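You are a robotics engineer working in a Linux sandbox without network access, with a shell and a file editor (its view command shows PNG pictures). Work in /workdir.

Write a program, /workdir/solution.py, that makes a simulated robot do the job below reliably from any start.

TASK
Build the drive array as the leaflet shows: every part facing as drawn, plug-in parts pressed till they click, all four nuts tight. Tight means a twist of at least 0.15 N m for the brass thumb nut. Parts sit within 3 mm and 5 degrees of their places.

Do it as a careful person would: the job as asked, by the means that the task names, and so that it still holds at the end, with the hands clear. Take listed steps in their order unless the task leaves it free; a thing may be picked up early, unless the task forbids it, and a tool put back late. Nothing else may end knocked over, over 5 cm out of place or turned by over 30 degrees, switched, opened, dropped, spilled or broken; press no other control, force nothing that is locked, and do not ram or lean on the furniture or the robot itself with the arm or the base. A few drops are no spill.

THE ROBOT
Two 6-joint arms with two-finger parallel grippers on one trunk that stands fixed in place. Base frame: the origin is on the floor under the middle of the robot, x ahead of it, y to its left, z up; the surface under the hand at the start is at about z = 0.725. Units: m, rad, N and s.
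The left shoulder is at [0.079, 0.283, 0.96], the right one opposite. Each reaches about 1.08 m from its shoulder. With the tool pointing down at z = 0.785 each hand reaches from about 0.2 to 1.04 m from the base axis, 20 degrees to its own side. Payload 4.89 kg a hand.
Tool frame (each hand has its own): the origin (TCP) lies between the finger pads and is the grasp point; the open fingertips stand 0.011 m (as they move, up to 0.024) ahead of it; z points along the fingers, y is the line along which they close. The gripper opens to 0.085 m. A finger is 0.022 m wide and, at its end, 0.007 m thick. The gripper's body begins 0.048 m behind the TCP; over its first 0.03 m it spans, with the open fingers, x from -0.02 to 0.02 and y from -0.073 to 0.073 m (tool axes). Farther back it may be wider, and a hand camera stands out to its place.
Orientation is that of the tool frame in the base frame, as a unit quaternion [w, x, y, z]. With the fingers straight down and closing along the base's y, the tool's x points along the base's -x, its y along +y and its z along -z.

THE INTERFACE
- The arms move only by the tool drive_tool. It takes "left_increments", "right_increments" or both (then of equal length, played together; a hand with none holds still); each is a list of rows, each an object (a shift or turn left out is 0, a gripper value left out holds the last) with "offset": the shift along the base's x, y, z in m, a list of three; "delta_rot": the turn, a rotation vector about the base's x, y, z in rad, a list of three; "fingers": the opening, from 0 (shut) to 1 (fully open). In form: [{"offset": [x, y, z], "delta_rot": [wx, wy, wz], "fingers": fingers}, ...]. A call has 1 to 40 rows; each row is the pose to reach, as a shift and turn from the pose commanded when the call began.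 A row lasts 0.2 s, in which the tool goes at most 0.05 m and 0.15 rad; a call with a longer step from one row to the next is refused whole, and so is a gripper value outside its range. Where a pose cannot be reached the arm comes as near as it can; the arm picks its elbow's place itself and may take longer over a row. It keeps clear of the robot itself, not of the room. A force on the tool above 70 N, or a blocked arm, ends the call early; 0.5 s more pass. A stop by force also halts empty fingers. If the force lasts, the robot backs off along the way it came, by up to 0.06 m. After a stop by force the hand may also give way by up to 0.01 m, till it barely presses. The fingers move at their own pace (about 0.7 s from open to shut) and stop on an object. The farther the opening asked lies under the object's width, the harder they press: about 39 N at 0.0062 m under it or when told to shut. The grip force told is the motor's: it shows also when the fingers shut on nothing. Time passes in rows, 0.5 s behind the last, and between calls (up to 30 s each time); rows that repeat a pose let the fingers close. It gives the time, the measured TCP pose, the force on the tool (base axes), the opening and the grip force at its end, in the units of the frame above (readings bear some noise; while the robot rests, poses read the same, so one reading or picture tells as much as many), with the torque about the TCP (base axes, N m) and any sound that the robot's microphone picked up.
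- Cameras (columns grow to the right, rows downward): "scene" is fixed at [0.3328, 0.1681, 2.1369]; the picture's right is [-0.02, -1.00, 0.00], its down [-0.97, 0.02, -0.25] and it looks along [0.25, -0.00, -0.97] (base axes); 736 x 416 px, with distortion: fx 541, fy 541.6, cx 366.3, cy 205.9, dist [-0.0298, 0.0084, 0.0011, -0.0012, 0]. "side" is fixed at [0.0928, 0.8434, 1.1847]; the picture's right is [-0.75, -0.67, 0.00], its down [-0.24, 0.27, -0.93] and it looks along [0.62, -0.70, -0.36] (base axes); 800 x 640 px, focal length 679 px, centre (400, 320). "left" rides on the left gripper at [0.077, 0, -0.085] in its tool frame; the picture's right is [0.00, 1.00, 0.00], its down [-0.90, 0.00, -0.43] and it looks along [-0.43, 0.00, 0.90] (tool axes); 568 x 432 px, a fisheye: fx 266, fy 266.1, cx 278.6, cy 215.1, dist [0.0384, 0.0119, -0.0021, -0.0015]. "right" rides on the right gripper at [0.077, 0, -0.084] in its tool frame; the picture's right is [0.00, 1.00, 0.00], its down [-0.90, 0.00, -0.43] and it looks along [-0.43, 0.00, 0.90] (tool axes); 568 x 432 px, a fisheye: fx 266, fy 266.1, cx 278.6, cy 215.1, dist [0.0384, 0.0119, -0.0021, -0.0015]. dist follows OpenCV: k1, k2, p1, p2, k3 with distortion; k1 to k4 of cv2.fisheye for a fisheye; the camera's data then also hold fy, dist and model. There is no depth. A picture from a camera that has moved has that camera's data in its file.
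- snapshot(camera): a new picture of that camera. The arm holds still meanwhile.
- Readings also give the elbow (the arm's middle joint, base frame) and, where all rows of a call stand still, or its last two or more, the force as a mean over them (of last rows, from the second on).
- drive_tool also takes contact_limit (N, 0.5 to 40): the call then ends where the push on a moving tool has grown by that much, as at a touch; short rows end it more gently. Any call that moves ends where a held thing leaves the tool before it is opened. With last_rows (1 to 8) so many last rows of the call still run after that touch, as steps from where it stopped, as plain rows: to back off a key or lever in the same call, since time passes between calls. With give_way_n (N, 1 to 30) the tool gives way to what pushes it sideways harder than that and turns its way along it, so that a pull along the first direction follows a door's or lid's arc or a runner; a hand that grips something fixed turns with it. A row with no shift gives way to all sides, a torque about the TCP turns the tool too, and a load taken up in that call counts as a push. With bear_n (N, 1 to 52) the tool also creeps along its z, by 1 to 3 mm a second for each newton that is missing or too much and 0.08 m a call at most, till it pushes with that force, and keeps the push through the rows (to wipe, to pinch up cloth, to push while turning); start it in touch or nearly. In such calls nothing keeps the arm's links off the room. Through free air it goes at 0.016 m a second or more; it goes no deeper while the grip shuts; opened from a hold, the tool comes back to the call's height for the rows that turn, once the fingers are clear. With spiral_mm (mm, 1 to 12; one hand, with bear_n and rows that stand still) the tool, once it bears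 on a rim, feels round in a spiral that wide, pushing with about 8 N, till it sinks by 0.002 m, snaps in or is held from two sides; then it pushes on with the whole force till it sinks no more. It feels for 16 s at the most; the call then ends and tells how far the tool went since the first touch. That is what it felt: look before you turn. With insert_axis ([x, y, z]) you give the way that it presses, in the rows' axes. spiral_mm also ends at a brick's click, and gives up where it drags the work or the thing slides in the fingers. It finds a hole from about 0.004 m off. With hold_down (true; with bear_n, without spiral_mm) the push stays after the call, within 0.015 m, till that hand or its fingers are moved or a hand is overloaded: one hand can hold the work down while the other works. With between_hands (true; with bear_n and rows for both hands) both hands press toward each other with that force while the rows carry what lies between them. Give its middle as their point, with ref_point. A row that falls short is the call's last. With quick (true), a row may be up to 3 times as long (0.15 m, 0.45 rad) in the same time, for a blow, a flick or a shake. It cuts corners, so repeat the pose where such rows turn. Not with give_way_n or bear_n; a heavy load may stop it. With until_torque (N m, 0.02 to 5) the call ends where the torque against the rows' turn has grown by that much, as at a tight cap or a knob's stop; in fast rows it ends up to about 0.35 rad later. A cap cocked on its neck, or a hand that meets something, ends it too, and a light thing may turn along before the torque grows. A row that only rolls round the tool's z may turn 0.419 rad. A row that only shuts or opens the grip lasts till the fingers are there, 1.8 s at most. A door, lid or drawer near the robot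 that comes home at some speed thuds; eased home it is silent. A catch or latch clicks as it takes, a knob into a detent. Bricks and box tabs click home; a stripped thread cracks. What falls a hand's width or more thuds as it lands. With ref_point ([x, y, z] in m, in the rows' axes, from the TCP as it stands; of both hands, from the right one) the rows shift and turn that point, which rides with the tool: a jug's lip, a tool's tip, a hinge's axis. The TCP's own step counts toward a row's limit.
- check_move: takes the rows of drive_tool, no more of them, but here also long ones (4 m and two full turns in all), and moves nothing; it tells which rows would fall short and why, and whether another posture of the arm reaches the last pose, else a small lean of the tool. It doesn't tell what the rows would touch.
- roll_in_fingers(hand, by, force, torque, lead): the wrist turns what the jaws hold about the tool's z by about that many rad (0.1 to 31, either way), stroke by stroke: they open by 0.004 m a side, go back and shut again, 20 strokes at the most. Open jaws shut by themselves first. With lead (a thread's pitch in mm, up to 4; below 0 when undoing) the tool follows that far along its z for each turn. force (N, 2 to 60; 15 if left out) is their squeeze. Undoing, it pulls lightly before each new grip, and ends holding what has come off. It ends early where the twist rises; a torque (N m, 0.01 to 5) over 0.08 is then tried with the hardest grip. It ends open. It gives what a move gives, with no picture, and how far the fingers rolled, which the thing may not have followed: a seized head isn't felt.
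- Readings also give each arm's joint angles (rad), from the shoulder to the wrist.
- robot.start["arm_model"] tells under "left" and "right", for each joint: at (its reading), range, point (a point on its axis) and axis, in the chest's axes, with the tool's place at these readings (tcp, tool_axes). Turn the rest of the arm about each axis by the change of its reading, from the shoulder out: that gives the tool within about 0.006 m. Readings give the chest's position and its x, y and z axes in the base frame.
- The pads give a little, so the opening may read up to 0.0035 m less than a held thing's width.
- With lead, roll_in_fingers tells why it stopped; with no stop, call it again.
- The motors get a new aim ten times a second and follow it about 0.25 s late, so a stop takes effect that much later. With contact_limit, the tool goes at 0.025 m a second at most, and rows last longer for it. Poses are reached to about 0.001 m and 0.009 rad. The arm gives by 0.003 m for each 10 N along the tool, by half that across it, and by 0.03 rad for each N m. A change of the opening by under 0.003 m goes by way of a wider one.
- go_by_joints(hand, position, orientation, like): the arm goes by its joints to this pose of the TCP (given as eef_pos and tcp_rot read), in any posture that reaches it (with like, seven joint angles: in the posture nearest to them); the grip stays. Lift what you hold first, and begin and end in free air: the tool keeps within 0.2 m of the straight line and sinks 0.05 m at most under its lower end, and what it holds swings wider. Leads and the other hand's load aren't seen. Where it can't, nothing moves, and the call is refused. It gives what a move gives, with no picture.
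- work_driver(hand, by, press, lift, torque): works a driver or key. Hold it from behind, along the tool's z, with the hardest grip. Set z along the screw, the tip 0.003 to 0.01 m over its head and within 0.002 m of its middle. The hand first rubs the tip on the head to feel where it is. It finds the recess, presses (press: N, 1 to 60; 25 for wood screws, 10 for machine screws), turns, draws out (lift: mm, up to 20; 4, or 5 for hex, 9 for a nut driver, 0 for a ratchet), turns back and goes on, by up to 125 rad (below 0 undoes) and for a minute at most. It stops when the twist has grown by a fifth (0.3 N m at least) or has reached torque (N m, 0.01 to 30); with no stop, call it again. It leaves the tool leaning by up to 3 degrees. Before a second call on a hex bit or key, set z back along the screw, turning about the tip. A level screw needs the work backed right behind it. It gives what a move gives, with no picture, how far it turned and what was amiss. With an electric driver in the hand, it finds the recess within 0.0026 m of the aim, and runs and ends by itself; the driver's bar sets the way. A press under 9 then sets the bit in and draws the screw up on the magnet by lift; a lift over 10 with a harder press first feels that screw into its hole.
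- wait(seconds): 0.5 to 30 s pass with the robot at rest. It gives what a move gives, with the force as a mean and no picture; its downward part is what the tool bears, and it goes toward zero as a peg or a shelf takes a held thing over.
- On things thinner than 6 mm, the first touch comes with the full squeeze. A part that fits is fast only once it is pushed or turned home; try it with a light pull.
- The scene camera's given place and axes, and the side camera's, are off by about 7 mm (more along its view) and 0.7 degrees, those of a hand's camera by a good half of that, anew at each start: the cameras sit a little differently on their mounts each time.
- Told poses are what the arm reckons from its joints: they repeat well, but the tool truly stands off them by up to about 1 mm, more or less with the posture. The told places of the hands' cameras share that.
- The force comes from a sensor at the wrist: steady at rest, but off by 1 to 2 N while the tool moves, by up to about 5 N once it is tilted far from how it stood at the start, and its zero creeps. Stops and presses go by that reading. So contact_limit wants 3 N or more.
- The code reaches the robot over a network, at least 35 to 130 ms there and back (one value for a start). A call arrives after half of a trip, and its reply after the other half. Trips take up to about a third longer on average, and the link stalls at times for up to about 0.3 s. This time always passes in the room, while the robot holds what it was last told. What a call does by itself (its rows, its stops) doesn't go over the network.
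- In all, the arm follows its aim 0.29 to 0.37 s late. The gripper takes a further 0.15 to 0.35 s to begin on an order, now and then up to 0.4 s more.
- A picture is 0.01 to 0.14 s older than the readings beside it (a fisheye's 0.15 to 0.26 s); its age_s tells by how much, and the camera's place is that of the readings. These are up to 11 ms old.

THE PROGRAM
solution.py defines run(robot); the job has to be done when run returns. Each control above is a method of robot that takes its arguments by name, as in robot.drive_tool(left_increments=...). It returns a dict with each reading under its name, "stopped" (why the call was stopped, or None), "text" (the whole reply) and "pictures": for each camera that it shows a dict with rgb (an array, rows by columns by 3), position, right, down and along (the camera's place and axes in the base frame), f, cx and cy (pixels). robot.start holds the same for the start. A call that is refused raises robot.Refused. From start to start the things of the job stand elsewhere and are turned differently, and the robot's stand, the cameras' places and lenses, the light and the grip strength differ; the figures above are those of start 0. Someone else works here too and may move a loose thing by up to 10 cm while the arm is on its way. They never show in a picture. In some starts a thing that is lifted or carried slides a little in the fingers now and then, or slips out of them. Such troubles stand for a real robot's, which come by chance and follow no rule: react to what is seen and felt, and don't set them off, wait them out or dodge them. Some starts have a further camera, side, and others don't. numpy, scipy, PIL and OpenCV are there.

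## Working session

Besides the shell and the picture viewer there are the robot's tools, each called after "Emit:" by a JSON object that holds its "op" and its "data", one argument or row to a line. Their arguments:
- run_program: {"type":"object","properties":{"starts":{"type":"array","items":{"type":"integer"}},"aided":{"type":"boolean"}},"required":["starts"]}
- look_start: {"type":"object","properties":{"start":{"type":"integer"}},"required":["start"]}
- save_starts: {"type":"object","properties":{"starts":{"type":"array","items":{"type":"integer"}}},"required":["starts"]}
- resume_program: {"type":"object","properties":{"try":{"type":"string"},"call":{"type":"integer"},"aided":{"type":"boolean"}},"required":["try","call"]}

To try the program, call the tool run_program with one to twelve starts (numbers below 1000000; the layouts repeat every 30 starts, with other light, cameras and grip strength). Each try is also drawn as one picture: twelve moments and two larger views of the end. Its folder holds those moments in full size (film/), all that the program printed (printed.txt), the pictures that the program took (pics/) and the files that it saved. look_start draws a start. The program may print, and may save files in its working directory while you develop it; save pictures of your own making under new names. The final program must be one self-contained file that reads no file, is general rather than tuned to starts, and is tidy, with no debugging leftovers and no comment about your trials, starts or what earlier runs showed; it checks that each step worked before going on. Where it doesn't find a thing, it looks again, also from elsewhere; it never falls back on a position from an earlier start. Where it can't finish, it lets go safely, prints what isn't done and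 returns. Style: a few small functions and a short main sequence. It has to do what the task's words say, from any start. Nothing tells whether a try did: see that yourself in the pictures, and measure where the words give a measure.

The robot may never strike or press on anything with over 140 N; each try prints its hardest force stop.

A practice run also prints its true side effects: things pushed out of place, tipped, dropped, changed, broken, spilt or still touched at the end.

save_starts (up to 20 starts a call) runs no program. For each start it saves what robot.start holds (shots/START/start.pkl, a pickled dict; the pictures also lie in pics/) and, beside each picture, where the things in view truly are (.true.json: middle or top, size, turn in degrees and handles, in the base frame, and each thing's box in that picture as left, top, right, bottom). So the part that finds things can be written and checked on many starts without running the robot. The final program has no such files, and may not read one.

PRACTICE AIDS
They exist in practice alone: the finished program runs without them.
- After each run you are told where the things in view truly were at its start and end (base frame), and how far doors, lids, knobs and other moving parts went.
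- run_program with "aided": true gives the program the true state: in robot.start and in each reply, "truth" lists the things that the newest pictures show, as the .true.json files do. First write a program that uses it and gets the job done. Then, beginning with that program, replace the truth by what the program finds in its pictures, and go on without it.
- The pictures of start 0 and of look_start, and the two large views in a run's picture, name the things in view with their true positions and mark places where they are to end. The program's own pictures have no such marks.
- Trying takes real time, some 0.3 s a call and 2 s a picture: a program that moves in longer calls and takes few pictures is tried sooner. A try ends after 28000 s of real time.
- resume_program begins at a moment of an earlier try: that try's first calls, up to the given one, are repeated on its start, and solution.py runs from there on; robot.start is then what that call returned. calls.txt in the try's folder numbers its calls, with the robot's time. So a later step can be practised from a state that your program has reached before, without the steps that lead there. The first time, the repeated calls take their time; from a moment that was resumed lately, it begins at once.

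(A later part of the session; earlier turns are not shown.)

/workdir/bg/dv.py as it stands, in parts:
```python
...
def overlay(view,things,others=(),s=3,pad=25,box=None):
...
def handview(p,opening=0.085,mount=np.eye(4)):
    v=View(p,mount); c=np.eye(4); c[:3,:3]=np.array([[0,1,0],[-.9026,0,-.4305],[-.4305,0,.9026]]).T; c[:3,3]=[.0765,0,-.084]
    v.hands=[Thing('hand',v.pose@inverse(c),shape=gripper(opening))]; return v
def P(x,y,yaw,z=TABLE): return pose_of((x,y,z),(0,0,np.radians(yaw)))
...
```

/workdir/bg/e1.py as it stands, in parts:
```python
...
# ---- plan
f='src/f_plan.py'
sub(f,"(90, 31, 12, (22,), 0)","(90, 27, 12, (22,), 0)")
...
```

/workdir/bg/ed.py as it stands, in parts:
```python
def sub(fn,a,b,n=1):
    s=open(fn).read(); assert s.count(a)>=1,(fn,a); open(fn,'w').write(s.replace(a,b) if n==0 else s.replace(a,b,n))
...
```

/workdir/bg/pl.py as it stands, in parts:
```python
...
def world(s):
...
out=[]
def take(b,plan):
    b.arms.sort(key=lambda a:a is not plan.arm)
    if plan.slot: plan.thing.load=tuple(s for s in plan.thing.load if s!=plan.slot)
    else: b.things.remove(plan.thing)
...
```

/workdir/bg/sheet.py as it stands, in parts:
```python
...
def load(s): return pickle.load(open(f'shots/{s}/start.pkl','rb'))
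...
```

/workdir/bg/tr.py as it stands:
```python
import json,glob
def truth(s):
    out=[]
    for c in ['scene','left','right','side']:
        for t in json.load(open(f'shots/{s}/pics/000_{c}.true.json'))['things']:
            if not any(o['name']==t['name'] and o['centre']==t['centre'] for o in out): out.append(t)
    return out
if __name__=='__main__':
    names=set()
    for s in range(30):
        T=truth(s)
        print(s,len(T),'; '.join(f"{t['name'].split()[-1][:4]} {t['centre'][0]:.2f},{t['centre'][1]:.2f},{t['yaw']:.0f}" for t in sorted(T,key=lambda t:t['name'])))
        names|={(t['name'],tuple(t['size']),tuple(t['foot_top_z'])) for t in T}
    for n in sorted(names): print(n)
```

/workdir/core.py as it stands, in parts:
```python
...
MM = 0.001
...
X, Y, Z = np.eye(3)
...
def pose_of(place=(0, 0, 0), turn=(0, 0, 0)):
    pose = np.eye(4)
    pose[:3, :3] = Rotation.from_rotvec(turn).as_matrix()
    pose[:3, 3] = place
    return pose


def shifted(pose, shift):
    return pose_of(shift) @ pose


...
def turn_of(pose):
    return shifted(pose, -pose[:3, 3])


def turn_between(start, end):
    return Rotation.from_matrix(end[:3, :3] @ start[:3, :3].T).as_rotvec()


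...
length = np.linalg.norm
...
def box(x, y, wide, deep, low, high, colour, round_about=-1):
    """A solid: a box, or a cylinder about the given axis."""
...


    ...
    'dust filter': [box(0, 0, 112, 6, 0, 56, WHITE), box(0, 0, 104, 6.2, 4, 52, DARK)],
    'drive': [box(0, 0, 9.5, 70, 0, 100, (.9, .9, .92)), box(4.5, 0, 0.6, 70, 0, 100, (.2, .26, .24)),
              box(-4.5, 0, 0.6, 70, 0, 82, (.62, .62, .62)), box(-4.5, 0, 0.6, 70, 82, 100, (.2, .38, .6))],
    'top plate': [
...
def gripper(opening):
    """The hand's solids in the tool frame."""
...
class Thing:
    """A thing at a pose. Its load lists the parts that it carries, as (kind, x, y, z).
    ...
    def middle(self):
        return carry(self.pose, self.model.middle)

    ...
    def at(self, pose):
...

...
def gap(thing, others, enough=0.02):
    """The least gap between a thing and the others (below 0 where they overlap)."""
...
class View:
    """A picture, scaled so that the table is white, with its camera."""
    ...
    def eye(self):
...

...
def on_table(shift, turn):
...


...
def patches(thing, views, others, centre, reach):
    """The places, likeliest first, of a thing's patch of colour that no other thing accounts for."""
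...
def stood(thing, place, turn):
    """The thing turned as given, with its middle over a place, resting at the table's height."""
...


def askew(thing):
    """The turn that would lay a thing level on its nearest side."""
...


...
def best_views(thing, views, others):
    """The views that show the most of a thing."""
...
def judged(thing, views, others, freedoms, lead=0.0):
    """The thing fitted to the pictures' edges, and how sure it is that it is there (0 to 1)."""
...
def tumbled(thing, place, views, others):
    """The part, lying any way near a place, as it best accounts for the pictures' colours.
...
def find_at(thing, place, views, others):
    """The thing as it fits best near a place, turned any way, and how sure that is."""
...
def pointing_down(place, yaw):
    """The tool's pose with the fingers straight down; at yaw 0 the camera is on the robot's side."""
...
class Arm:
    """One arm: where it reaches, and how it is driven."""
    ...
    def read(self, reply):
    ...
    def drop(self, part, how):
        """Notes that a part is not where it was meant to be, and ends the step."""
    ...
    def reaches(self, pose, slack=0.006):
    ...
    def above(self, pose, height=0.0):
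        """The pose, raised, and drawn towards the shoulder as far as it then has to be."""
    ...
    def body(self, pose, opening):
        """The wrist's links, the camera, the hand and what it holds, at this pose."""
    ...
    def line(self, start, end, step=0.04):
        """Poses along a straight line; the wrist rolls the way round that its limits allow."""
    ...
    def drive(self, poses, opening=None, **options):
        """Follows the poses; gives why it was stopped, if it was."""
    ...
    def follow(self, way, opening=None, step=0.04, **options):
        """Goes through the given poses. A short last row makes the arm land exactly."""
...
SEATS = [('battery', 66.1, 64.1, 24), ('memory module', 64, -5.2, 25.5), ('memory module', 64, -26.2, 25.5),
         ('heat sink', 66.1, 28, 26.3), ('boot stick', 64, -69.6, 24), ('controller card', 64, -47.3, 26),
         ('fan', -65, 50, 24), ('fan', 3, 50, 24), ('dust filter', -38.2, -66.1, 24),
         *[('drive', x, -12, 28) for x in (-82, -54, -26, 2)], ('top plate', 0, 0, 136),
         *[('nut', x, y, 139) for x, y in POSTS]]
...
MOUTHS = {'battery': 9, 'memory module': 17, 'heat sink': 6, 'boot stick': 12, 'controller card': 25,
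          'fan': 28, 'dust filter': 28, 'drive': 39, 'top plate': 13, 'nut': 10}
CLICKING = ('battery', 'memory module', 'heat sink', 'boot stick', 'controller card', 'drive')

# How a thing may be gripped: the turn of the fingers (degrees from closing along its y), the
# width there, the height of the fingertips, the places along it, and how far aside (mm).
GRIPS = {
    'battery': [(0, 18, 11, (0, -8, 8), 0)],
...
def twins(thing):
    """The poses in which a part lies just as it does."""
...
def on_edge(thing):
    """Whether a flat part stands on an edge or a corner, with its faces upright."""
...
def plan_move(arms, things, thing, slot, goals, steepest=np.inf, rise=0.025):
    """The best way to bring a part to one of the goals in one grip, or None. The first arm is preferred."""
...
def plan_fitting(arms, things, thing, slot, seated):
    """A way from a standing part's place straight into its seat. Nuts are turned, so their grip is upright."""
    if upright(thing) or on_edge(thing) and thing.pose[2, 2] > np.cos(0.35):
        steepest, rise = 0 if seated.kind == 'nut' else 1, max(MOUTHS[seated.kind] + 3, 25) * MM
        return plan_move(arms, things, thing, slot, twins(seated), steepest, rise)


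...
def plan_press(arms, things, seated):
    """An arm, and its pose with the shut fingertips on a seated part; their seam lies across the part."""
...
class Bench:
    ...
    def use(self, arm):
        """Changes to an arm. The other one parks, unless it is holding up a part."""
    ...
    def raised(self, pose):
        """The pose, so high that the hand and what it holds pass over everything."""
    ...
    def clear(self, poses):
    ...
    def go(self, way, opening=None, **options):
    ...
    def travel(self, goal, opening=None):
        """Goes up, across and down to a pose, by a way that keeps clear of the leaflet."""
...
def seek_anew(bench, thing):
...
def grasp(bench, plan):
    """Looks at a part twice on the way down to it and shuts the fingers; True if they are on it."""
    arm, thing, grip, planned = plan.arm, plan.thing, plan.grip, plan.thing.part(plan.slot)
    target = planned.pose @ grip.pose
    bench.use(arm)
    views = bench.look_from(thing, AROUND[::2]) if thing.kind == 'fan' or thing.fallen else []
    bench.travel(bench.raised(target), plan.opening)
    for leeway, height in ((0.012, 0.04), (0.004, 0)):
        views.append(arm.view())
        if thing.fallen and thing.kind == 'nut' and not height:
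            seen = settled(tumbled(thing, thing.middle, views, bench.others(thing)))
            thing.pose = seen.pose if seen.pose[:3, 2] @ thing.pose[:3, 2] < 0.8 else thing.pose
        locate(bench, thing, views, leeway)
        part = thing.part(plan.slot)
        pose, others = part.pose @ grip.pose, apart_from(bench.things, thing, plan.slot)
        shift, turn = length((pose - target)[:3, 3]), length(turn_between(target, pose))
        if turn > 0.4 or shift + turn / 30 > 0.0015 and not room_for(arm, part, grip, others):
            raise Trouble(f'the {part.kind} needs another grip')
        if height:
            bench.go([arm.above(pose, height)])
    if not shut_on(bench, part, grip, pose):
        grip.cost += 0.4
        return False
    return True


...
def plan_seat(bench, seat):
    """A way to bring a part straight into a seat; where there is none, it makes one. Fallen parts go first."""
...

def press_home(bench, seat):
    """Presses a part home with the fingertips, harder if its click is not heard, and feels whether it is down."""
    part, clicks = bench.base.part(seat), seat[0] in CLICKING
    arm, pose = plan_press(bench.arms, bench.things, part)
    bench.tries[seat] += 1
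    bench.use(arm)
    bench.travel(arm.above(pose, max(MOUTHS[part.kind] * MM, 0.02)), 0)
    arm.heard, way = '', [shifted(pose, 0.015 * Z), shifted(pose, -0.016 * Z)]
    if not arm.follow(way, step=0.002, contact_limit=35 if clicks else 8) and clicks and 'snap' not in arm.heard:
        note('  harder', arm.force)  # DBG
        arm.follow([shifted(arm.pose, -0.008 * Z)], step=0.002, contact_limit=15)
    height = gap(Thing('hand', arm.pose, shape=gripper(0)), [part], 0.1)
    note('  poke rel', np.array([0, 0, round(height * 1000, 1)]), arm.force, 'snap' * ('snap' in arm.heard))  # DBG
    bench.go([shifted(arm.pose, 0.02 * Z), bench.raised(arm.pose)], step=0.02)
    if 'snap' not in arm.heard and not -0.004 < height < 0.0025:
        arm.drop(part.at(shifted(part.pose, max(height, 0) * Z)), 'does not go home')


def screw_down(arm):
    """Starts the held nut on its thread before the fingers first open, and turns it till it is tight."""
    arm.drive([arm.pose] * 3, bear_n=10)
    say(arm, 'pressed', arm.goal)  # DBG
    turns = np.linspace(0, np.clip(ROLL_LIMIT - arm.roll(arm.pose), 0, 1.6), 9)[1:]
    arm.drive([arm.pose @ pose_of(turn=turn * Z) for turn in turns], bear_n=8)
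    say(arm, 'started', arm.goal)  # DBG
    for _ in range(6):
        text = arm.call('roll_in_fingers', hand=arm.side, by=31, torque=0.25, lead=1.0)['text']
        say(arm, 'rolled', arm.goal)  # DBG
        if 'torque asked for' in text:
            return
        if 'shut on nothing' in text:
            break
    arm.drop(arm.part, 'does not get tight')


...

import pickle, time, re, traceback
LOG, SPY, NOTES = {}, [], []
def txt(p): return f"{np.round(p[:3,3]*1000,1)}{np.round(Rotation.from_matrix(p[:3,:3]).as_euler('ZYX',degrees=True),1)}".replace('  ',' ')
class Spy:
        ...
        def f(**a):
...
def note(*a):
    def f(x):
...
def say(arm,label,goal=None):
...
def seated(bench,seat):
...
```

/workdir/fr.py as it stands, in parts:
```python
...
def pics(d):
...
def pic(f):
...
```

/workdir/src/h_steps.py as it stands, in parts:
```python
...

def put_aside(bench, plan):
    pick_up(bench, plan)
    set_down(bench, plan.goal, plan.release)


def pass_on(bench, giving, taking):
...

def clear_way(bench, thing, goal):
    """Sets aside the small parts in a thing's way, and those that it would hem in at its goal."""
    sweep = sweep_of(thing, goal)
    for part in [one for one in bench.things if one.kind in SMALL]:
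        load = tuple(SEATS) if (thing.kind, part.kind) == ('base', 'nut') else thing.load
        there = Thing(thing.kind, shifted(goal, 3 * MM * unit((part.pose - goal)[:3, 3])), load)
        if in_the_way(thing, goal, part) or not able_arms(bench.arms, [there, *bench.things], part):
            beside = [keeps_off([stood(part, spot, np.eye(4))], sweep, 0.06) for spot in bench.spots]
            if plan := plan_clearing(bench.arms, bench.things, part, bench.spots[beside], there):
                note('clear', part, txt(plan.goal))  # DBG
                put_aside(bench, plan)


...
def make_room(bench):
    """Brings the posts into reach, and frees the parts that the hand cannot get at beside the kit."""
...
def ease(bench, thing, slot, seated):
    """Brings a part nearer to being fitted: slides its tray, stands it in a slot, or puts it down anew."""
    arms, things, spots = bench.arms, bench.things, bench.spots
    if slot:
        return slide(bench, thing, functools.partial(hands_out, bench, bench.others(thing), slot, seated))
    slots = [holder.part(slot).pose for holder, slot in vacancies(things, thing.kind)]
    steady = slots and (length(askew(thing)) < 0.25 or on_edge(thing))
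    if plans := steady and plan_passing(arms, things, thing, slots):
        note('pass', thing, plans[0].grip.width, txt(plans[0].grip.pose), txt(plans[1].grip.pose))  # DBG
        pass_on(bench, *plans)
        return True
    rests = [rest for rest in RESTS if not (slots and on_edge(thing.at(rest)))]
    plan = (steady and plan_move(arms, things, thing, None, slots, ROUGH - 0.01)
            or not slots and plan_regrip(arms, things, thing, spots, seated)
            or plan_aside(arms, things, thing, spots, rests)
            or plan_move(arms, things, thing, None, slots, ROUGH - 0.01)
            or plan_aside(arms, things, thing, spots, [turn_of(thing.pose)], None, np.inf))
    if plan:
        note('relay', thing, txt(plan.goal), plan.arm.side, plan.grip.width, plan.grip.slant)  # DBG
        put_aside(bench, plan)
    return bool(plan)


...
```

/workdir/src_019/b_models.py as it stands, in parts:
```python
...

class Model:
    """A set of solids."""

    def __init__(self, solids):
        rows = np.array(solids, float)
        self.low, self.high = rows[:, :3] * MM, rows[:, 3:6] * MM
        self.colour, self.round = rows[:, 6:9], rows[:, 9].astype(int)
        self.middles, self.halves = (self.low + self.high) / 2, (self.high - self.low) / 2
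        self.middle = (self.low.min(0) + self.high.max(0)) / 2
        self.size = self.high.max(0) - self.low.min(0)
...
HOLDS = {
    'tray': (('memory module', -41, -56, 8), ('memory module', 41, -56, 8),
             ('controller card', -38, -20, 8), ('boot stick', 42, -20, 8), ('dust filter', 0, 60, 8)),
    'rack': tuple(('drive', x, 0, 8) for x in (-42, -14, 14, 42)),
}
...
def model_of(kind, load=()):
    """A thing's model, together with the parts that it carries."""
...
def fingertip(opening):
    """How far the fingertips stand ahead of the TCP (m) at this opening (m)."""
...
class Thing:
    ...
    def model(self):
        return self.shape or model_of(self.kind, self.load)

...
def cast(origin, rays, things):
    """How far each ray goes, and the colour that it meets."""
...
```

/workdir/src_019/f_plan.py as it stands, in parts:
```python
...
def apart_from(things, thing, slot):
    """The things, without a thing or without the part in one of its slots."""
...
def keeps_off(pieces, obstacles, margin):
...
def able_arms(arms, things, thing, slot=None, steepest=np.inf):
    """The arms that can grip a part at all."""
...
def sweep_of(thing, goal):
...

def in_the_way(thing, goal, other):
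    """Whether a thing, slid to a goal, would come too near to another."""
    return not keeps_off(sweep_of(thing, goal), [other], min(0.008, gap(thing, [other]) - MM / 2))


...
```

```bash
cd /workdir && export OMP_NUM_THREADS=1 OPENBLAS_NUM_THREADS=1; python - <<'E'
from fr import *
T,album,W=pickle.load(open('s297.pkl','rb'))
im=W[260].image
for n,(x0,y0,x1,y1) in dict(green=(222,85,250,108),green2=(290,85,315,130),grey=(240,118,270,135),all=(220,82,318,135)).items(): print(n,np.median(im[y0:y1,x0:x1].reshape(-1,3),0).round(2),im[y0:y1,x0:x1].reshape(-1,3).mean(0).round(2))
im=W[269].image; print(np.median(im[215:260,265:295].reshape(-1,3),0))
im=W[299].image; print(np.median(im[150:175,370:440].reshape(-1,3),0))
P_,C=pics('019_start291'); v=handview(pic(P_[331])); print(np.median(v.image[125:200,105:150].reshape(-1,3),0))
a=cv2.imread(P_[331])[100:240,10:200]; b=(W[260].image[60:150,200:340,::-1]*215).clip(0,255).astype(np.uint8)
cv2.imwrite('v/z.png',np.hstack([cv2.resize(a,(760,560),interpolation=cv2.INTER_CUBIC),cv2.resize(b,(870,560),interpolation=cv2.INTER_CUBIC)]))
E
grep -h -A14 "drive slipped" runs/014_start163/notes.txt runs/014_start168/notes.txt runs/015_start205/notes.txt runs/018_start246/notes.txt | cut -c1-170 | grep -v "locate\|in hand\|over rel\|touch"
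```

```text
green [0.24 0.51 0.35] [0.27 0.52 0.38]
green2 [0.19 0.41 0.27] [0.23 0.42 0.3 ]
grey [0.31 0.42 0.33] [0.31 0.43 0.36]
all [0.25 0.44 0.31] [0.32 0.47 0.38]
[0.30882153 0.4477144  0.3322053 ]
[0.3617019  0.4925467  0.38269013]
[0.10487948 0.16671047 0.11291213]
#259 Trouble: the drive slipped out of the fingers
#267 guess drive [767.6 188.1 842.4][-85.4  0.  0. ] 22,14 0.0821383931960631
#267 found drive [762.1 233.9 775.8][-175.  53.8 -78.6] 44,77 true [ 2.1  4.6 -2.3] 2 tilt 82
#267 ===== ('drive', -82, -12, 28) right tilt 0.2 width 0.0095 0.0165 0.027499999999999997 0.53
#274   shut [688.2 -89.9 835.1][-173.1  11.3 179.8] F [ 1.1 -1.  -0.2] open 9.6 grip 43.9 
--
#248 Trouble: the drive slipped out of the fingers
#257 guess drive [635.6 -25.7 734.7][-78.1  0.  -0. ] 61,45 0.40444852593209596
#257 found drive [635.6 -25.7 734.7][-78.1  0.  -0. ] 61,45 true [ 0.6  1.3 -1.7] 0 tilt 0
#257 ===== ('drive', -82, -12, 28) left tilt 0 width 0.0095 0.0165 0.027499999999999997 0.32
#264   shut [643.8 -52.7 835.9][-1.681e+02 1.000e-01 -1.799e+02] F [ 0.1 -0.2  0.2] open 9.7 grip 20.7 
#274    seated [-0.9 0.9 -1.1][0.8 0. 0.2] 0.71 0.64 true [-0.3  1.   0. ] 0 tilt 0
#274 ===== ('drive', -54, -12, 28) left tilt 0 width 0.0095 0.027499999999999997 0.0165 0.32
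--
#359 Trouble: the drive slipped out of the fingers
#367 guess drive [783.3 185. 753. ][-90.6  0.  0. ] 51,42 0.3272229716612023
#376 found drive [1003.8 648.  757.7][-105.7 -29.2 -82.7]  
#376 relay drive [1003.8 648.  757.7][-105.7 -29.2 -82.7]  [614.7 75.1 825. ][ 90.  0. 180.] left 0.0096 2.017005959382602
#408 Trouble: the drive is not found
#424 found drive [993.6 371.6 753.8][85.7 1.4 29.9]  
#441 found drive [720.4 432.4 747.1][-67.1 61.9 -91.7]  
#466 Trouble: the drive is not found
#473 found drive [564.3 221.4 725. ][-0.6 -0.  0. ]  
#473 ===== ('drive', -26, -12, 28) left tilt 0 width 0.0095 0.027499999999999997 0.0165 0.32
#497 found drive [1100.5 624.  770.4][-108.9 -30.2  98.7]  
#497 Trouble: the drive was not where it had been
#498 relay drive [1100.5 624.  770.4][-108.9 -30.2  98.7]  [650.1 39.7 760. ][-135.  0.  90.] left 0.0095 0.8
--
#313 Trouble: the drive slipped out of the fingers 
#321 guess drive [ 739.1 -110.7 733. ][-90.9  0.  0. ] 44,64 0.3511932366588677
#321 found drive [ 739.2 -112.1 733. ][-89.7  0.  0. ]  
#321 ===== ('drive', -26, -12, 28) right tilt 0 width 0.0095 0.0165 0.0165 0.63
#328   shut [ 739.4 -140.  836.4][-1.798e+02 -1.000e-01 -1.797e+02] F [ 0.3 -0.9  0.3] open 9.6 grip 43.1 
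```

View /workdir/v/z.png

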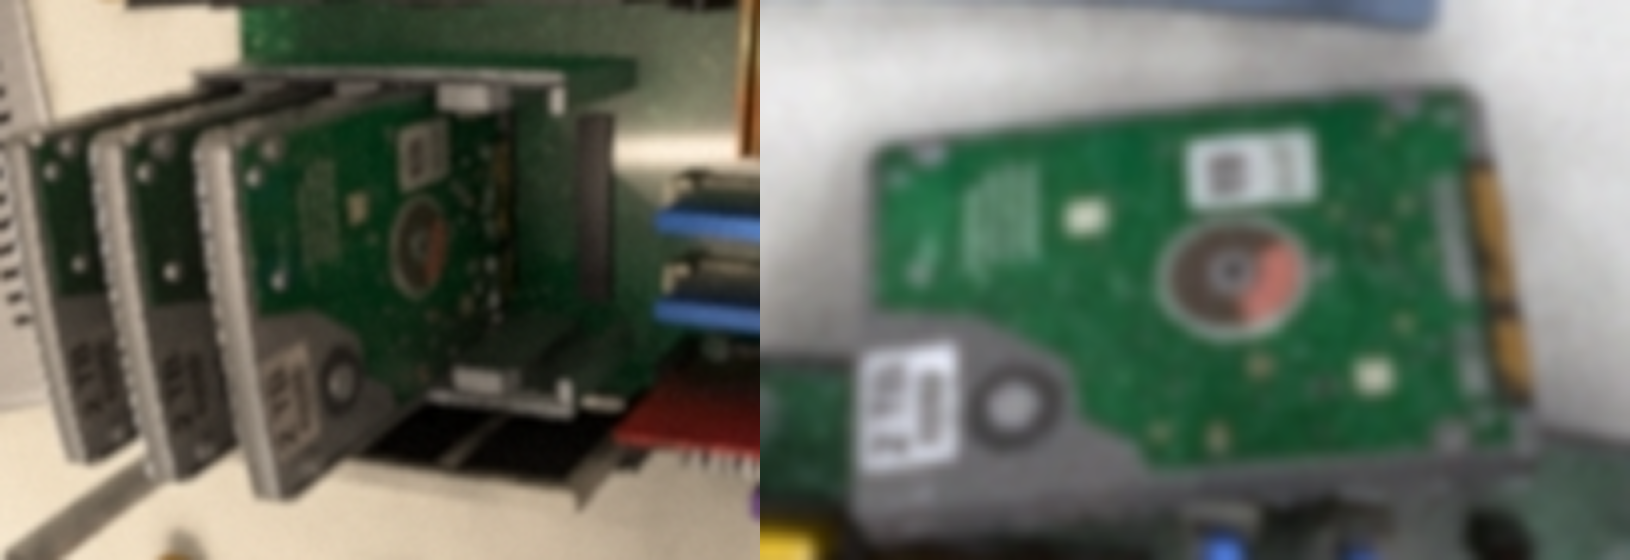

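```bash
cd /workdir && export OMP_NUM_THREADS=1 OPENBLAS_NUM_THREADS=1; cp core.py core_old.py; python - <<'E'
from ed import *
sub('src/b_models.py',"""box(4.5, 0, 0.6, 70, 0, 100, (.2, .26, .24)),
""","""box(4.5, 0, 0.6, 70, 0, 100, (.19, .36, .25)),
              box(4.6, -19, 0.6, 32, 62, 100, (.4, .4, .42)),
""",1)
sub('src/f_plan.py',"""        steepest, rise = 0 if seated.kind == 'nut' else 1, max(MOUTHS[seated.kind] + 3, 25) * MM
        return plan_move(arms, things, thing, slot, twins(seated), steepest, rise)""","""        steepest = 0 if seated.kind == 'nut' else 0.7 if slot else 1
        return plan_move(arms, things, thing, slot, twins(seated), steepest, max(MOUTHS[seated.kind] + 3, 25) * MM)""",1)
sub('src/h_steps.py',"""        grip.cost += 0.4
        return False""","""        grip.cost, grip.slant = grip.cost + 0.4, grip.slant + 0.2  # a grip that misses counts as steeper
        return False""",1)
s=open('src/h_steps.py').read(); a=s.index('def press_home'); b=s.index('def screw_down')
new='''def fingers_over(arm, part):
    return gap(Thing('hand', arm.pose, shape=gripper(0)), [part], 0.1)


def rock(arm, part, pose):
    """Rocks a part under the pressing fingertips till it clicks: it jams where it leans."""
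    across = part.pose[:3, 1] * np.copysign(1, (pose - arm.pose)[:3, 3] @ part.pose[:3, 1])
    for aside, down in ROCKING:
        if 'snap' not in arm.heard and -0.004 < fingers_over(arm, part) < 0.008:
            arm.drive([shifted(arm.pose, share * (aside * across - down * Z) * MM) for share in (0.5, 1)])
            say(arm, f'rocked {aside} {down}')  # DBG


def press_home(bench, seat):
    """Presses a part home with the fingertips, and listens and feels whether it is down."""
    part, clicks = bench.base.part(seat), seat[0] in CLICKING
    arm, pose = plan_press(bench.arms, bench.things, part)
    bench.tries[seat] += 1
    bench.use(arm)
    bench.travel(arm.above(pose, max(MOUTHS[part.kind] * MM, 0.02)), 0)
    arm.heard, way = '', [shifted(pose, 0.015 * Z), shifted(pose, -0.016 * Z)]
    stopped = arm.follow(way, step=0.002, contact_limit=35 if clicks else 8)
    if clicks and 'snap' not in arm.heard:
        if stopped:  # the stop has eased the push
            arm.follow([shifted(arm.pose, -0.01 * Z)], step=0.002)
        rock(arm, part, pose)
    height = fingers_over(arm, part)
    note('  poke rel', np.array([0, 0, round(height * 1000, 1)]), arm.force, 'snap' * ('snap' in arm.heard))  # DBG
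    bench.go([shifted(arm.pose, 0.02 * Z), bench.raised(arm.pose)], step=0.02)
    if 'snap' not in arm.heard and not -0.004 < height < (0.0005 if clicks else 0.0025):
        arm.drop(part.at(shifted(part.pose, max(height, 0) * Z)), 'does not go home')


'''
open('src/h_steps.py','w').write(s[:a]+new+s[b:])
sub('src/f_plan.py',"""'boot stick', 'controller card', 'drive')
""","""'boot stick', 'controller card', 'drive')

# The steps by which the pressing fingertips rock a part that has not clicked: aside and down (mm).
ROCKING = ((1.5, 0), (1.5, 1), (1.5, 1), (-4.5, 0), (-1.5, 1), (-1.5, 1), (3, 2), (1.5, 1), (1.5, 1))
""",1)
E
./build.sh; cat > t14.py <<'E'
from fr import *
import time,sys
T,album,W=pickle.load(open('s297.pkl','rb')); things=[Thing(*t) for t in T]; things[0].album=album
dr=Thing('drive',P(.785,.17,-90,.9),fallen=True)
for ns,c,r in (((258,260,262),dr.middle,.18),((258,260,262,265,267,269,271),things[0].middle,.6)):
    V=[W[n] for n in ns]; t0=time.time()
    pl=patches(dr,V,things,c,r); print(np.round(pl[:9],3).tolist())
    for p in pl[:9]:
        if length(p[:2]-(.799,.029))<.04:
            shown=best_views(stood(dr,p,np.eye(4)),V,things); print([n for v in shown for n in ns if W[n] is v])
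            one=tumbled(dr,p,shown,things); print(txt(one),one.middle.round(3),time.time()-t0)
            one,sure=judged(one,shown,things,on_table(.004,.1),lead=25)
            print(txt(one),one.middle.round(3),1.3*sure,getattr(one,'parts',0),time.time()-t0)
            cv2.imwrite(f'v/o297_{len(ns)}.png',np.hstack([cv2.resize(overlay(v,[one],things),(400,400)) for v in shown]))
E
python t14.py
```

```text
[[0.605, -0.01, 0.81], [0.965, 0.16, 0.76], [0.775, 0.08, 0.785], [0.785, 0.01, 0.737], [0.765, 0.35, 0.76], [0.895, 0.23, 0.737], [0.865, 0.35, 0.737], [0.605, 0.35, 0.737], [0.685, 0.18, 0.737]]
[260, 262]
drive [753.7  20.5 750.1] [-76.37 -57.89 -89.21] [0.802 0.033 0.751] 10.23191213607788
drive [749.5  21.8 749.9] [-79.41 -53.03 -89.89] [0.799 0.031 0.75 ] 0.4927013393868301 (np.float64(0.46768336964415397), np.float64(0.6567149861657616)) 12.007642030715942
[[0.646, -0.07, 0.737], [0.946, 0.17, 0.785], [0.756, 0.09, 0.81], [0.786, 0.01, 0.737], [1.026, -0.11, 0.81], [0.776, 0.39, 0.76], [1.106, 0.64, 0.737], [0.736, 0.44, 0.737], [0.956, 0.29, 0.76]]
[260, 269, 271, 262, 267]
drive [751.9  19.5 748.7] [-75.42 -56.86 -90.55] [0.8   0.032 0.748] 24.100629329681396
drive [749.7  21.6 749.7] [-79.38 -53.46 -89.41] [0.799 0.031 0.75 ] 0.4443870917279435 (np.float64(0.43422263109475623), np.float64(0.6197424675376922)) 28.17652153968811
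```

```bash
cd /workdir && export OMP_NUM_THREADS=1 OPENBLAS_NUM_THREADS=1; cat > t15.py <<'E'
from pl import *
T,album,W=pickle.load(open('s297.pkl','rb')); b=world(27); b.things=[Thing(*t) for t in T]; b.base=b.things[0]
dr=Thing('drive',pose_of((.7495,.0218,.7499),Rotation.from_euler('ZYX',[-79.41,-53.03,-89.89],degrees=True).as_rotvec()),fallen=True); b.things.append(dr)
print(length(askew(dr)),on_edge(dr),dr.rest)
def po(bench,g,t): out.append(f'PASS {g.grip.width} {g.grip.slant:.2f}'); print(out); raise SystemExit
core.pass_on=po
def aside(b,plan):
    print('aside',plan.arm.side,plan.grip.width,round(plan.grip.slant,2),txt(plan.thing.pose@plan.grip.pose),txt(plan.goal),plan.opening); plan.thing.pose=plan.goal
core.put_aside=aside
t0=time.time()
try: q=plan_seat(b,SEATS[10]); print(out,q.thing.kind,q.slot)
finally: print(time.time()-t0)
E
python t15.py; cat > t16.py <<'E'
# rack fits with old and new model
import glob,pickle,sys,numpy as np,cv2,importlib
import core,core_old
for d in sorted(glob.glob('runs/01[78]_start*'))[::2]:
    LOG=pickle.load(open(d+'/log.pkl','rb')); F=sorted(f for f in glob.glob(d+'/pics/*.png') if not f.split('/')[-1].startswith('000'))
    ns=sorted(LOG); assert len(ns)==len(F),(len(ns),len(F))
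    late=next(n for n in ns if any(t[0]=='rack' for t in LOG[n]['things']))
    first=[n for n in ns if n<late and LOG[n]['camera']==LOG[ns[ns.index(late)-1]]['camera']][-13:]
    row=[d[5:]]
    for m in (core_old,core):
        def view(n):
            p=dict(LOG[n],rgb=cv2.imread(F[ns.index(n)])[...,::-1]); mount=p['mount'] if p['mount'] is not None else LOG[first[-1]]['mount']
            return m.View(p,mount,[m.Thing('hand',p['tool'],shape=m.gripper(round(p['opening'],3)))])
        things=[m.Thing(*t) for t in LOG[late]['things']]; rack=next(t for t in things if t.kind=='rack'); others=[t for t in things if t.kind in('base','leaflet','wall','tray')]
        V=m.best_views(rack,[view(n) for n in first],others)
        seen,sure=m.find_at(rack.at(np.eye(4)),rack.middle,V,others)
        row.append(f"{sure:.2f} {np.round((seen.pose-rack.pose)[:2,3]*1000,1)} {np.degrees(m.turn_between(rack.pose,seen.pose)[2]):.1f}")
    print(*row,sep=' | ',flush=True)
E
time python t16.py
```

```text
0.6452483382200984 False 4
0.8473155498504639
017_start211 | 0.43 [-0.3  0.1] 0.5 | 0.40 [-0.1  0.1] 0.1
017_start213 | 0.44 [-0.  0.] 0.0 | 0.42 [-0.   0.1] 0.0
017_start217 | 0.47 [ 0.1 -0.2] -0.0 | 0.44 [ 0.1 -0.2] -0.1
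017_start223 | 0.47 [-0.  0.] -0.0 | 0.43 [0. 0.] -0.0
017_start226 | 0.44 [ 0.  -0.6] -0.6 | 0.41 [ 0.  -0.6] -0.6
017_start234 | 0.36 [0.1 0.1] -0.0 | 0.32 [-0.6  0.4] -1.0
018_start241 | 0.50 [-0.  0.] 0.0 | 0.46 [-0. -0.] 0.0
018_start246 | 0.47 [ 0. -0.] -0.0 | 0.47 [-0.1  0. ] 0.1
018_start250 | 0.44 [-0.2  0.5] 0.3 | 0.39 [-0.2  0.5] 0.4
018_start255 | 0.47 [-0.4 -0.7] -0.2 | 0.42 [-0.4 -0.5] -0.3
018_start258 | 0.47 [-0.1 -0.2] 0.3 | 0.43 [-0.3  0.9] 0.2
018_start262 | 0.44 [ 0.  -0.1] 0.1 | 0.42 [ 0. -0.] 0.1
Traceback (most recent call last):
  File "/workdir/core.py", line 881, in call
    reply = getattr(self.robot, control)(**arguments)
            ~~~~~~~^^^^^^^^^^^^^^^^^^^^^
AttributeError: 'R' object has no attribute 'drive_tool'

During handling of the above exception, another exception occurred:

Traceback (most recent call last):
  File "/workdir/t15.py", line 11, in <module>
    try: q=plan_seat(b,SEATS[10]); print(out,q.thing.kind,q.slot)
           ~~~~~~~~~^^^^^^^^^^^^^
  File "/workdir/core.py", line 1743, in plan_seat
    (seek_anew if thing.fallen else look_again)(bench, thing)
    ~~~~~~~~~~~~~~~~~~~~~~~~~~~~~~~~~~~~~~~~~~~^^^^^^^^^^^^^^
  File "/workdir/core.py", line 1463, in seek_anew
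    bench.travel(bench.raised(bench.arm.pose))
    ~~~~~~~~~~~~^^^^^^^^^^^^^^^^^^^^^^^^^^^^^^
  File "/workdir/core.py", line 1324, in travel
    self.go(way, opening)
    ~~~~~~~^^^^^^^^^^^^^^
  File "/workdir/core.py", line 1311, in go
    if stopped := self.arm.follow(way, opening, **options):
                  ~~~~~~~~~~~~~~~^^^^^^^^^^^^^^^^^^^^^^^^^
  File "/workdir/core.py", line 972, in follow
    return self.drive([*poses[1:], *landing, goal], opening, **options)
           ~~~~~~~~~~^^^^^^^^^^^^^^^^^^^^^^^^^^^^^^^^^^^^^^^^^^^^^^^^^^
  File "/workdir/core.py", line 958, in drive
    reply = self.call('drive_tool', **{self.side + '_increments': rows}, **options)
  File "/workdir/core.py", line 882, in call
    except self.robot.Refused as refusal:
           ^^^^^^^^^^^^^^^^^^
AttributeError: 'R' object has no attribute 'Refused'

real	5m24.640s
user	5m13.327s
sys	0m1.449s
```

```bash
cd /workdir && export OMP_NUM_THREADS=1 OPENBLAS_NUM_THREADS=1; python - <<'E'
from ed import *
sub('src/b_models.py',"""    'drive': [box(0, 0, 9.5, 70, 0, 100, (.9, .9, .92)), box(4.5, 0, 0.6, 70, 0, 100, (.19, .36, .25)),
              box(4.6, -19, 0.6, 32, 62, 100, (.4, .4, .42)),
              box(-4.5, 0, 0.6, 70, 0, 82, (.62, .62, .62)), box(-4.5, 0, 0.6, 70, 82, 100, (.2, .38, .6))],
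""","""    'drive': drive(box(4.5, 0, 0.6, 70, 0, 100, (.2, .26, .24))),
    'lit drive': drive(box(4.5, 0, 0.6, 70, 0, 100, (.19, .36, .25)), box(4.6, -19, 0.6, 32, 62, 100, (.4, .4, .42))),
""",1)
sub('src/b_models.py',"""class Model:
""",'''def drive(*circuit_side):
    """A drive. Its circuit side shows its colours only out of the shade of a holder."""
    return [box(0, 0, 9.5, 70, 0, 100, (.9, .9, .92)), *circuit_side,
            box(-4.5, 0, 0.6, 70, 0, 82, (.62, .62, .62)), box(-4.5, 0, 0.6, 70, 82, 100, (.2, .38, .6))]


class Model:
''',1)
sub('src/b_models.py',"""        return self.shape or model_of(self.kind, self.load)""","""        return self.shape or model_of('lit drive' if self.fallen and self.kind == 'drive' else self.kind, self.load)""",1)
sub('src/f_plan.py',"""def in_the_way(thing, goal, other):""",'''def plan_nudge(arms, things, thing, spots):
    """How to drag a part under the shut fingertips to where it can be gripped: an arm, its pose and a shift."""
    others = apart_from(things, thing, None)
    top = thing.middle + max(0.2 - cast(thing.middle + 0.2 * Z, -Z[None], [thing])[0][0], 0) * Z
    for far, heading in itertools.product((0.03, 0.06, 0.09, 0.12, 0.15), np.arange(16) * np.pi / 8):
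        shift = far * (np.cos(heading) * X + np.sin(heading) * Y)
        there = stood(thing, thing.middle + shift, pose_of(turn=askew(thing)) @ turn_of(thing.pose))
        if (length((spots - there.middle)[:, :2], axis=1).min() < 0.02 and keeps_off([there], others, 0.005)
                and keeps_off(sweep_of(thing, shifted(thing.pose, shift)), others, min(gap(thing, others), 0) - 0.003)
                and able_arms(arms, others, there)):
            for arm, yaw in itertools.product(arms, np.arange(8) * np.pi / 4):
                way = [pointing_down(top + fingertip(0) * Z + share * shift, yaw) for share in np.linspace(0, 1, 6)]
                if all(arm.reaches(pose) and keeps_off(arm.body(pose, 0), others, 0.003) for pose in way):
                    return arm, way[0], shift


def in_the_way(thing, goal, other):''',1)
sub('src/h_steps.py',"""def clear_way(bench, thing, goal):""",'''def nudge(bench, thing):
    """Drags a fallen part out of a tight place, and finds it anew; False if there is no way to."""
    if plan := plan_nudge(bench.arms, bench.things, thing, bench.spots):
        arm, pose, shift = plan
        note('nudge', thing, shift)  # DBG
        bench.use(arm)
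        bench.travel(arm.above(pose, 0.03), 0)
        arm.follow([shifted(pose, -0.015 * Z)], step=0.003, contact_limit=3)
        arm.drive(arm.line(arm.pose, shifted(arm.pose, shift), 0.007), bear_n=4)
        thing.pose = shifted(thing.pose, shift)
        seek_anew(bench, thing)
    return bool(plan)


def clear_way(bench, thing, goal):''',1)
sub('src/h_steps.py',"""        put_aside(bench, plan)
    return bool(plan)


def plan_seat""","""        put_aside(bench, plan)
    return bool(plan) or thing.fallen and nudge(bench, thing)


def plan_seat""",1)
sub('src/h_steps.py',"slides its tray, stands it in a slot, or puts it down anew.","slides its tray, stands it in a slot, puts it down anew or frees it.",1)
E
./build.sh; cat >> t15.py <<'E'
E
python - <<'E'
s=open('t15.py').read()
s=s.replace("t0=time.time()","""def nudge(bench,thing):
    p=plan_nudge(bench.arms,bench.things,thing,bench.spots); print('nudge',p and (p[0].side,txt(p[1]),p[2]))
    if p: thing.pose=stood(thing, thing.middle + p[2], pose_of(turn=askew(thing)) @ turn_of(thing.pose)).pose
    return bool(p)
core.nudge=nudge
t0=time.time()""")
open('t15.py','w').write(s)
E
python t15.py 2>&1 | tail -8; cat > t17.py <<'E'
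from pl import *
b=world(28); make_room(b)
tray=next(t for t in b.things if t.kind=='tray'); tray.load=(HOLDS['tray'][2],HOLDS['tray'][4])
b.base.load=tuple(SEATS[:5]); b.things=[t for t in b.things if t.kind not in('battery','heat sink')]
tray.pose=P(.9315,-.1445,-87); b.base.pose=P(.7846,.082,-89.5); out.clear()
for seat in SEATS[5:13]:
    q=plan_seat(b,seat); take(b,q); out.append(f'{seat[0][:2]}{q.arm.side[0].upper()}{q.cost:.1f}/{q.grip.slant}'); b.base.load+=(seat,)
print(out)
E
python t17.py 2>&1 | tail -3
```

```text
    return self.drive([*poses[1:], *landing, goal], opening, **options)
           ~~~~~~~~~~^^^^^^^^^^^^^^^^^^^^^^^^^^^^^^^^^^^^^^^^^^^^^^^^^^
  File "/workdir/core.py", line 963, in drive
    reply = self.call('drive_tool', **{self.side + '_increments': rows}, **options)
  File "/workdir/core.py", line 887, in call
    except self.robot.Refused as refusal:
           ^^^^^^^^^^^^^^^^^^
AttributeError: 'R' object has no attribute 'Refused'
['<tray[-15. -35.]R0.6>', 'coR0.4/0.2', 'faR1.1/0.4', '[fanR1.3]', 'faR0.4/0.2', '<tray[-5. -5.]R0.1>', 'duR0.7/0.4', 'drR0.5/0.2', 'drR0.8/0.2', 'drR0.6/0', 'drR0.3/0']
```

```bash
cd /workdir && export OMP_NUM_THREADS=1 OPENBLAS_NUM_THREADS=1; cat > t18.py <<'E'
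from pl import *
T,album,W=pickle.load(open('s297.pkl','rb')); b=world(27); b.things=[Thing(*t) for t in T]; b.base=b.things[0]
thing=Thing('drive',pose_of((.7495,.0218,.7499),Rotation.from_euler('ZYX',[-79.41,-53.03,-89.89],degrees=True).as_rotvec()),fallen=True)
others=b.things; arms=b.arms; spots=b.spots
print([(t.kind,t.middle.round(3).tolist(),round(gap(thing,[t],.1),4)) for t in others])
top = thing.middle + max(0.2 - cast(thing.middle + 0.2 * Z, -Z[None], [thing])[0][0], 0) * Z; print(top)
for yaw in np.arange(8)*np.pi/4:
    p=pointing_down(top+fingertip(0)*Z,yaw); print([round(min(gap(x,others) for x in a.body(p,0)),4) for a in arms])
for far, heading in itertools.product((0.03, 0.06, 0.09, 0.12, 0.15), np.arange(16) * np.pi / 8):
    shift = far * (np.cos(heading) * X + np.sin(heading) * Y)
    there = stood(thing, thing.middle + shift, pose_of(turn=askew(thing)) @ turn_of(thing.pose))
    g=gap(there,others); s=min(gap(x,others) for x in sweep_of(thing, shifted(thing.pose, shift)))
    if g>-.012 and s>-.012: print(shift.round(3),round(length((spots - there.middle)[:, :2], axis=1).min(),3),round(g,4),round(s,4),len(able_arms(arms,others,there)))
E
python t18.py
```

```text
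[('base', [0.796, 0.16, 0.8], np.float64(-0.0019)), ('wall', [1.165, 0.15, 1.725], 0.1), ('leaflet', [1.03, 0.15, 0.841], np.float64(0.0877)), ('tray', [0.839, -0.1, 0.735], np.float64(0.0092)), ('rack', [0.644, -0.087, 0.779], np.float64(0.0648)), ('top plate', [0.802, 0.397, 0.739], 0.1), ('nut', [0.611, 0.358, 0.732], 0.1), ('nut', [0.67, 0.197, 0.732], 0.1)]
[0.79863971 0.0310348  0.75594298]
[np.float64(0.0042), np.float64(0.0042)]
[np.float64(0.0083), np.float64(0.0083)]
[np.float64(0.0022), np.float64(0.0022)]
[np.float64(0.0083), np.float64(0.0083)]
[np.float64(0.0032), np.float64(0.0032)]
[np.float64(0.0083), np.float64(0.0083)]
[np.float64(0.0022), np.float64(0.0022)]
[np.float64(0.0083), np.float64(0.0083)]
[-0.03  0.    0.  ] 0.007 -0.0067 -0.0057 0
[-0.028 -0.011 -0.   ] 0.008 -0.0067 -0.001 0
[-0.021 -0.021 -0.   ] 0.016 -0.0079 -0.0064 0
[-0.011 -0.028 -0.   ] 0.004 -0.0079 -0.0079 0
[-0.   -0.03 -0.  ] 0.009 -0.0079 -0.008 0
[ 0.011 -0.028  0.   ] 0.006 -0.0079 -0.008 0
[ 0.021 -0.021  0.   ] 0.011 -0.0079 -0.0079 0
[ 0.028 -0.011  0.   ] 0.013 -0.0079 -0.011 0
[-0.06  0.    0.  ] 0.006 -0.0067 -0.0113 2
[-0.055 -0.023 -0.   ] 0.009 -0.0073 -0.0026 2
[-0.042 -0.042 -0.   ] 0.014 -0.0079 -0.0098 2
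[-0.023 -0.055 -0.   ] 0.011 -0.0079 -0.012 2
[-0.   -0.06 -0.  ] 0.01 -0.0079 -0.0105 0
[ 0.023 -0.055  0.   ] 0.007 -0.0079 -0.0103 0
[ 0.042 -0.042  0.   ] 0.011 -0.0079 -0.0111 0
[ 0.055 -0.023  0.   ] 0.014 -0.0079 -0.011 0
[-0.083 -0.034 -0.   ] 0.003 -0.0079 -0.0079 0
[-0.064 -0.064 -0.   ] 0.009 -0.0079 -0.0117 2
[-0.034 -0.083 -0.   ] 0.002 -0.0079 -0.012 2
[-0.   -0.09 -0.  ] 0.012 -0.0079 -0.0105 0
[ 0.034 -0.083  0.   ] 0.007 -0.0079 -0.0103 0
[ 0.064 -0.064  0.   ] 0.008 -0.0079 -0.0105 0
[ 0.083 -0.034  0.   ] 0.009 -0.0079 -0.0086 0
[-0.111 -0.046 -0.   ] 0.01 -0.0079 -0.008 2
[-0.046 -0.111 -0.   ] 0.013 -0.0079 -0.0102 2
[-0.   -0.12 -0.  ] 0.014 -0.0079 -0.0119 0
[ 0.046 -0.111  0.   ] 0.007 -0.0079 -0.0113 0
[ 0.085 -0.085  0.   ] 0.008 -0.0079 -0.0111 2
[-0.139 -0.057 -0.   ] 0.005 -0.0079 -0.0089 2
[-0.057 -0.139 -0.   ] 0.008 -0.0079 -0.0083 2
[-0.   -0.15 -0.  ] 0.011 -0.0079 -0.0116 0
[ 0.057 -0.139  0.   ] 0.012 -0.0079 -0.0115 0
[ 0.106 -0.106  0.   ] 0.01 -0.0098 -0.0086 1
```

```bash
cd /workdir && export OMP_NUM_THREADS=1 OPENBLAS_NUM_THREADS=1; python - <<'E'
from ed import *
sub('src/f_plan.py',"""        if (length((spots - there.middle)[:, :2], axis=1).min() < 0.02 and keeps_off([there], others, 0.005)
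""","""        if (length((spots - there.middle)[:, :2], axis=1).min() < 0.02
""",1)
E
./build.sh; python t15.py 2>&1 | tail -8 | cut -c1-200
python - <<'E'
s=open('core.py').read()
i=s.index('import pickle, time, re, traceback') if 'import pickle, time, re, traceback' in s else len(s)
E
cat build.sh; python - <<'E'
import subprocess
subprocess.run('./build.sh final',shell=True)
s=open('solution.py').read()
s+='''

def run(robot):
    import types
    arm = Arm.__new__(Arm)
    arm.robot, arm.side, arm.inward, arm.root = robot, 'left', -1, np.array([0.079, 0.283, 0.96])
    arm.held = arm.grip = None; arm.heard = ''
    arm.read(robot.start)
    call = arm.call
    def spy(control, **a):
        r = call(control, **a)
        print(np.round(arm.pose[:3, 3] * 1000, 1), r['left_wrist_force'], r['stopped'], 'snap' in r['text'], round(fingers_over(arm, part), 4))
        return r
    arm.call = spy
    pose = shifted(arm.pose, -0.025 * Z)
    part = Thing('controller card', pose_of((*pose[:2, 3], 0.751), -np.pi / 2 * Z))
    print('expected', pose[2, 3] - fingertip(0), 0.751 + 0.054)
    for limit in (12,):
        arm.heard, way = '', [shifted(pose, 0.015 * Z), shifted(pose, -0.016 * Z)]
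        stopped = arm.follow(way, step=0.002, contact_limit=limit)
        if 'snap' not in arm.heard:
            if stopped:
                arm.follow([shifted(arm.pose, -0.01 * Z)], step=0.002)
            rock(arm, part, pose)
    arm.follow([shifted(arm.pose, 0.04 * Z)])
'''
open('solution.py','w').write(s)
E
```

```text
    return self.drive([*poses[1:], *landing, goal], opening, **options)
           ~~~~~~~~~~^^^^^^^^^^^^^^^^^^^^^^^^^^^^^^^^^^^^^^^^^^^^^^^^^^
  File "/workdir/core.py", line 963, in drive
    reply = self.call('drive_tool', **{self.side + '_increments': rows}, **options)
  File "/workdir/core.py", line 887, in call
    except self.robot.Refused as refusal:
           ^^^^^^^^^^^^^^^^^^
AttributeError: 'R' object has no attribute 'Refused'
#!/bin/bash
# build.sh: with logging;  build.sh final: without
cd /workdir; cat src/*.py dbg.py > core.py
if [ "$1" = final ]; then cat src/*.py | grep -v '# DBG$' > solution.py; else cp core.py solution.py; fi
```

Emit:
{"op": "resume_program", "data": {
  "try": "019_start293",
  "call": 156
}}

```text
start 293: the program ran to its end; ended at 434 s after 5 calls; force stops 0; side effects: none; picture: runs/021_start293/film.png
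truly, at the start (base frame, m): cooling fan middle [0.999, -0.196, 0.755], turned -175.0 degrees; cooling fan middle [0.703, -0.175, 0.755], turned -21.0 degrees; dust filter middle [0.9, -0.024, 0.761], turned -91.0 degrees; top plate middle [0.825, 0.445, 0.739], turned 0.0 degrees; backup battery middle [0.669, 0.184, 0.735], turned 148.0 degrees; memory module middle [0.785, 0.02, 0.748], turned -91.0 degrees; memory module middle [0.783, -0.062, 0.748], turned -91.0 degrees; copper heat sink middle [0.652, 0.361, 0.737], turned -165.0 degrees; boot stick middle [0.819, -0.064, 0.753], turned -91.0 degrees; controller card middle [0.818, 0.016, 0.76], turned -91.0 degrees; array drive middle [0.674, 0.043, 0.783], turned -98.0 degrees; array drive middle [0.67, 0.015, 0.783], turned -98.0 degrees; array drive middle [0.666, -0.012, 0.783], turned -98.0 degrees; array drive middle [0.662, -0.04, 0.783], turned -98.0 degrees; brass thumb nut middle [0.643, 0.493, 0.732], turned -157.0 degrees; brass thumb nut middle [0.68, 0.292, 0.732], turned 6.0 degrees
truly, at the end (base frame, m): cooling fan middle [0.999, -0.196, 0.755], turned -175.0 degrees; cooling fan middle [0.703, -0.175, 0.755], turned -21.0 degrees; dust filter middle [0.899, -0.024, 0.761], turned -92.0 degrees; top plate middle [0.825, 0.445, 0.739], turned 0.0 degrees; backup battery middle [0.879, 0.133, 0.759], turned -90.0 degrees; memory module middle [0.81, 0.136, 0.766], turned -90.0 degrees; memory module middle [0.789, 0.136, 0.766], turned -90.0 degrees; copper heat sink middle [0.843, 0.134, 0.763], turned -90.0 degrees; boot stick middle [0.746, 0.136, 0.77], turned -90.0 degrees; controller card middle [0.764, 0.135, 0.779], turned -90.0 degrees; array drive middle [0.674, 0.043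, 0.783], turned -98.0 degrees; array drive middle [0.67, 0.015, 0.783], turned -98.0 degrees; array drive middle [0.666, -0.012, 0.783], turned -98.0 degrees; array drive middle [0.662, -0.04, 0.783], turned -98.0 degrees; brass thumb nut middle [0.643, 0.493, 0.732], turned -157.0 degrees; brass thumb nut middle [0.68, 0.292, 0.732], turned 6.0 degrees
expected 0.8049832192447005 0.805
[769.3 135.4 833.9] [-0.5, 1.2, 2.1] stopped in row 17 (left hand): the force on the tool changed by as much as was asked; the commanded pose now lies on the row's line, as far along as the tool got False 0.0047
[770.9 135.6 832.7] [0.0, 1.1, 17.5] None False 0.0034
[769.2 136.2 831.3] [1.9, 2.8, 14.8] None False 0.0021
[767.6 135.6 829.1] [1.0, 2.3, 13.6] None True -0.0001
[766.2 135.4 862.7] [-0.4, 0.2, -0.3] None False 0.0335
```

```bash
cd /workdir && export OMP_NUM_THREADS=1 OPENBLAS_NUM_THREADS=1; python t15.py 2>&1 | grep -v "^  " | cut -c1-200; cat >> t18.py <<'E'
print(plan_nudge(arms,others+[thing],thing,spots))
shift=np.array([-.0554,-.023,0])
for yaw in np.arange(8)*np.pi/4:
    print([round(min(gap(x,others) for x in arms[0].body(pointing_down(top+fingertip(0)*Z+s*shift,yaw),0)),4) for s in np.linspace(0,1,6)])
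E
python t18.py | tail -9
```

```text
0.6452483382200984 False 4
nudge None
1.3730590343475342
Traceback (most recent call last):
AttributeError: 'R' object has no attribute 'drive_tool'

During handling of the above exception, another exception occurred:

Traceback (most recent call last):
AttributeError: 'R' object has no attribute 'Refused'
None
[np.float64(0.0042), np.float64(0.0088), np.float64(0.0115), np.float64(0.0068), np.float64(0.0048), np.float64(-0.0013)]
[np.float64(0.0083), np.float64(0.0028), np.float64(-0.0082), np.float64(-0.015), np.float64(-0.0144), np.float64(-0.0033)]
[np.float64(0.0022), np.float64(0.0078), np.float64(0.0091), np.float64(0.0074), np.float64(0.0053), np.float64(-0.0008)]
[np.float64(0.0083), np.float64(0.0078), np.float64(-0.0008), np.float64(-0.0044), np.float64(-0.009), np.float64(-0.0008)]
[np.float64(0.0032), np.float64(0.0078), np.float64(0.0115), np.float64(0.0068), np.float64(0.0048), np.float64(-0.0013)]
[np.float64(0.0083), np.float64(0.0028), np.float64(-0.0082), np.float64(-0.015), np.float64(-0.0144), np.float64(-0.0033)]
[np.float64(0.0022), np.float64(0.0078), np.float64(0.0091), np.float64(0.0074), np.float64(0.0053), np.float64(0.0057)]
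[np.float64(0.0083), np.float64(0.0031), np.float64(-0.0013), np.float64(0.0002), np.float64(0.004), np.float64(0.0044)]
```

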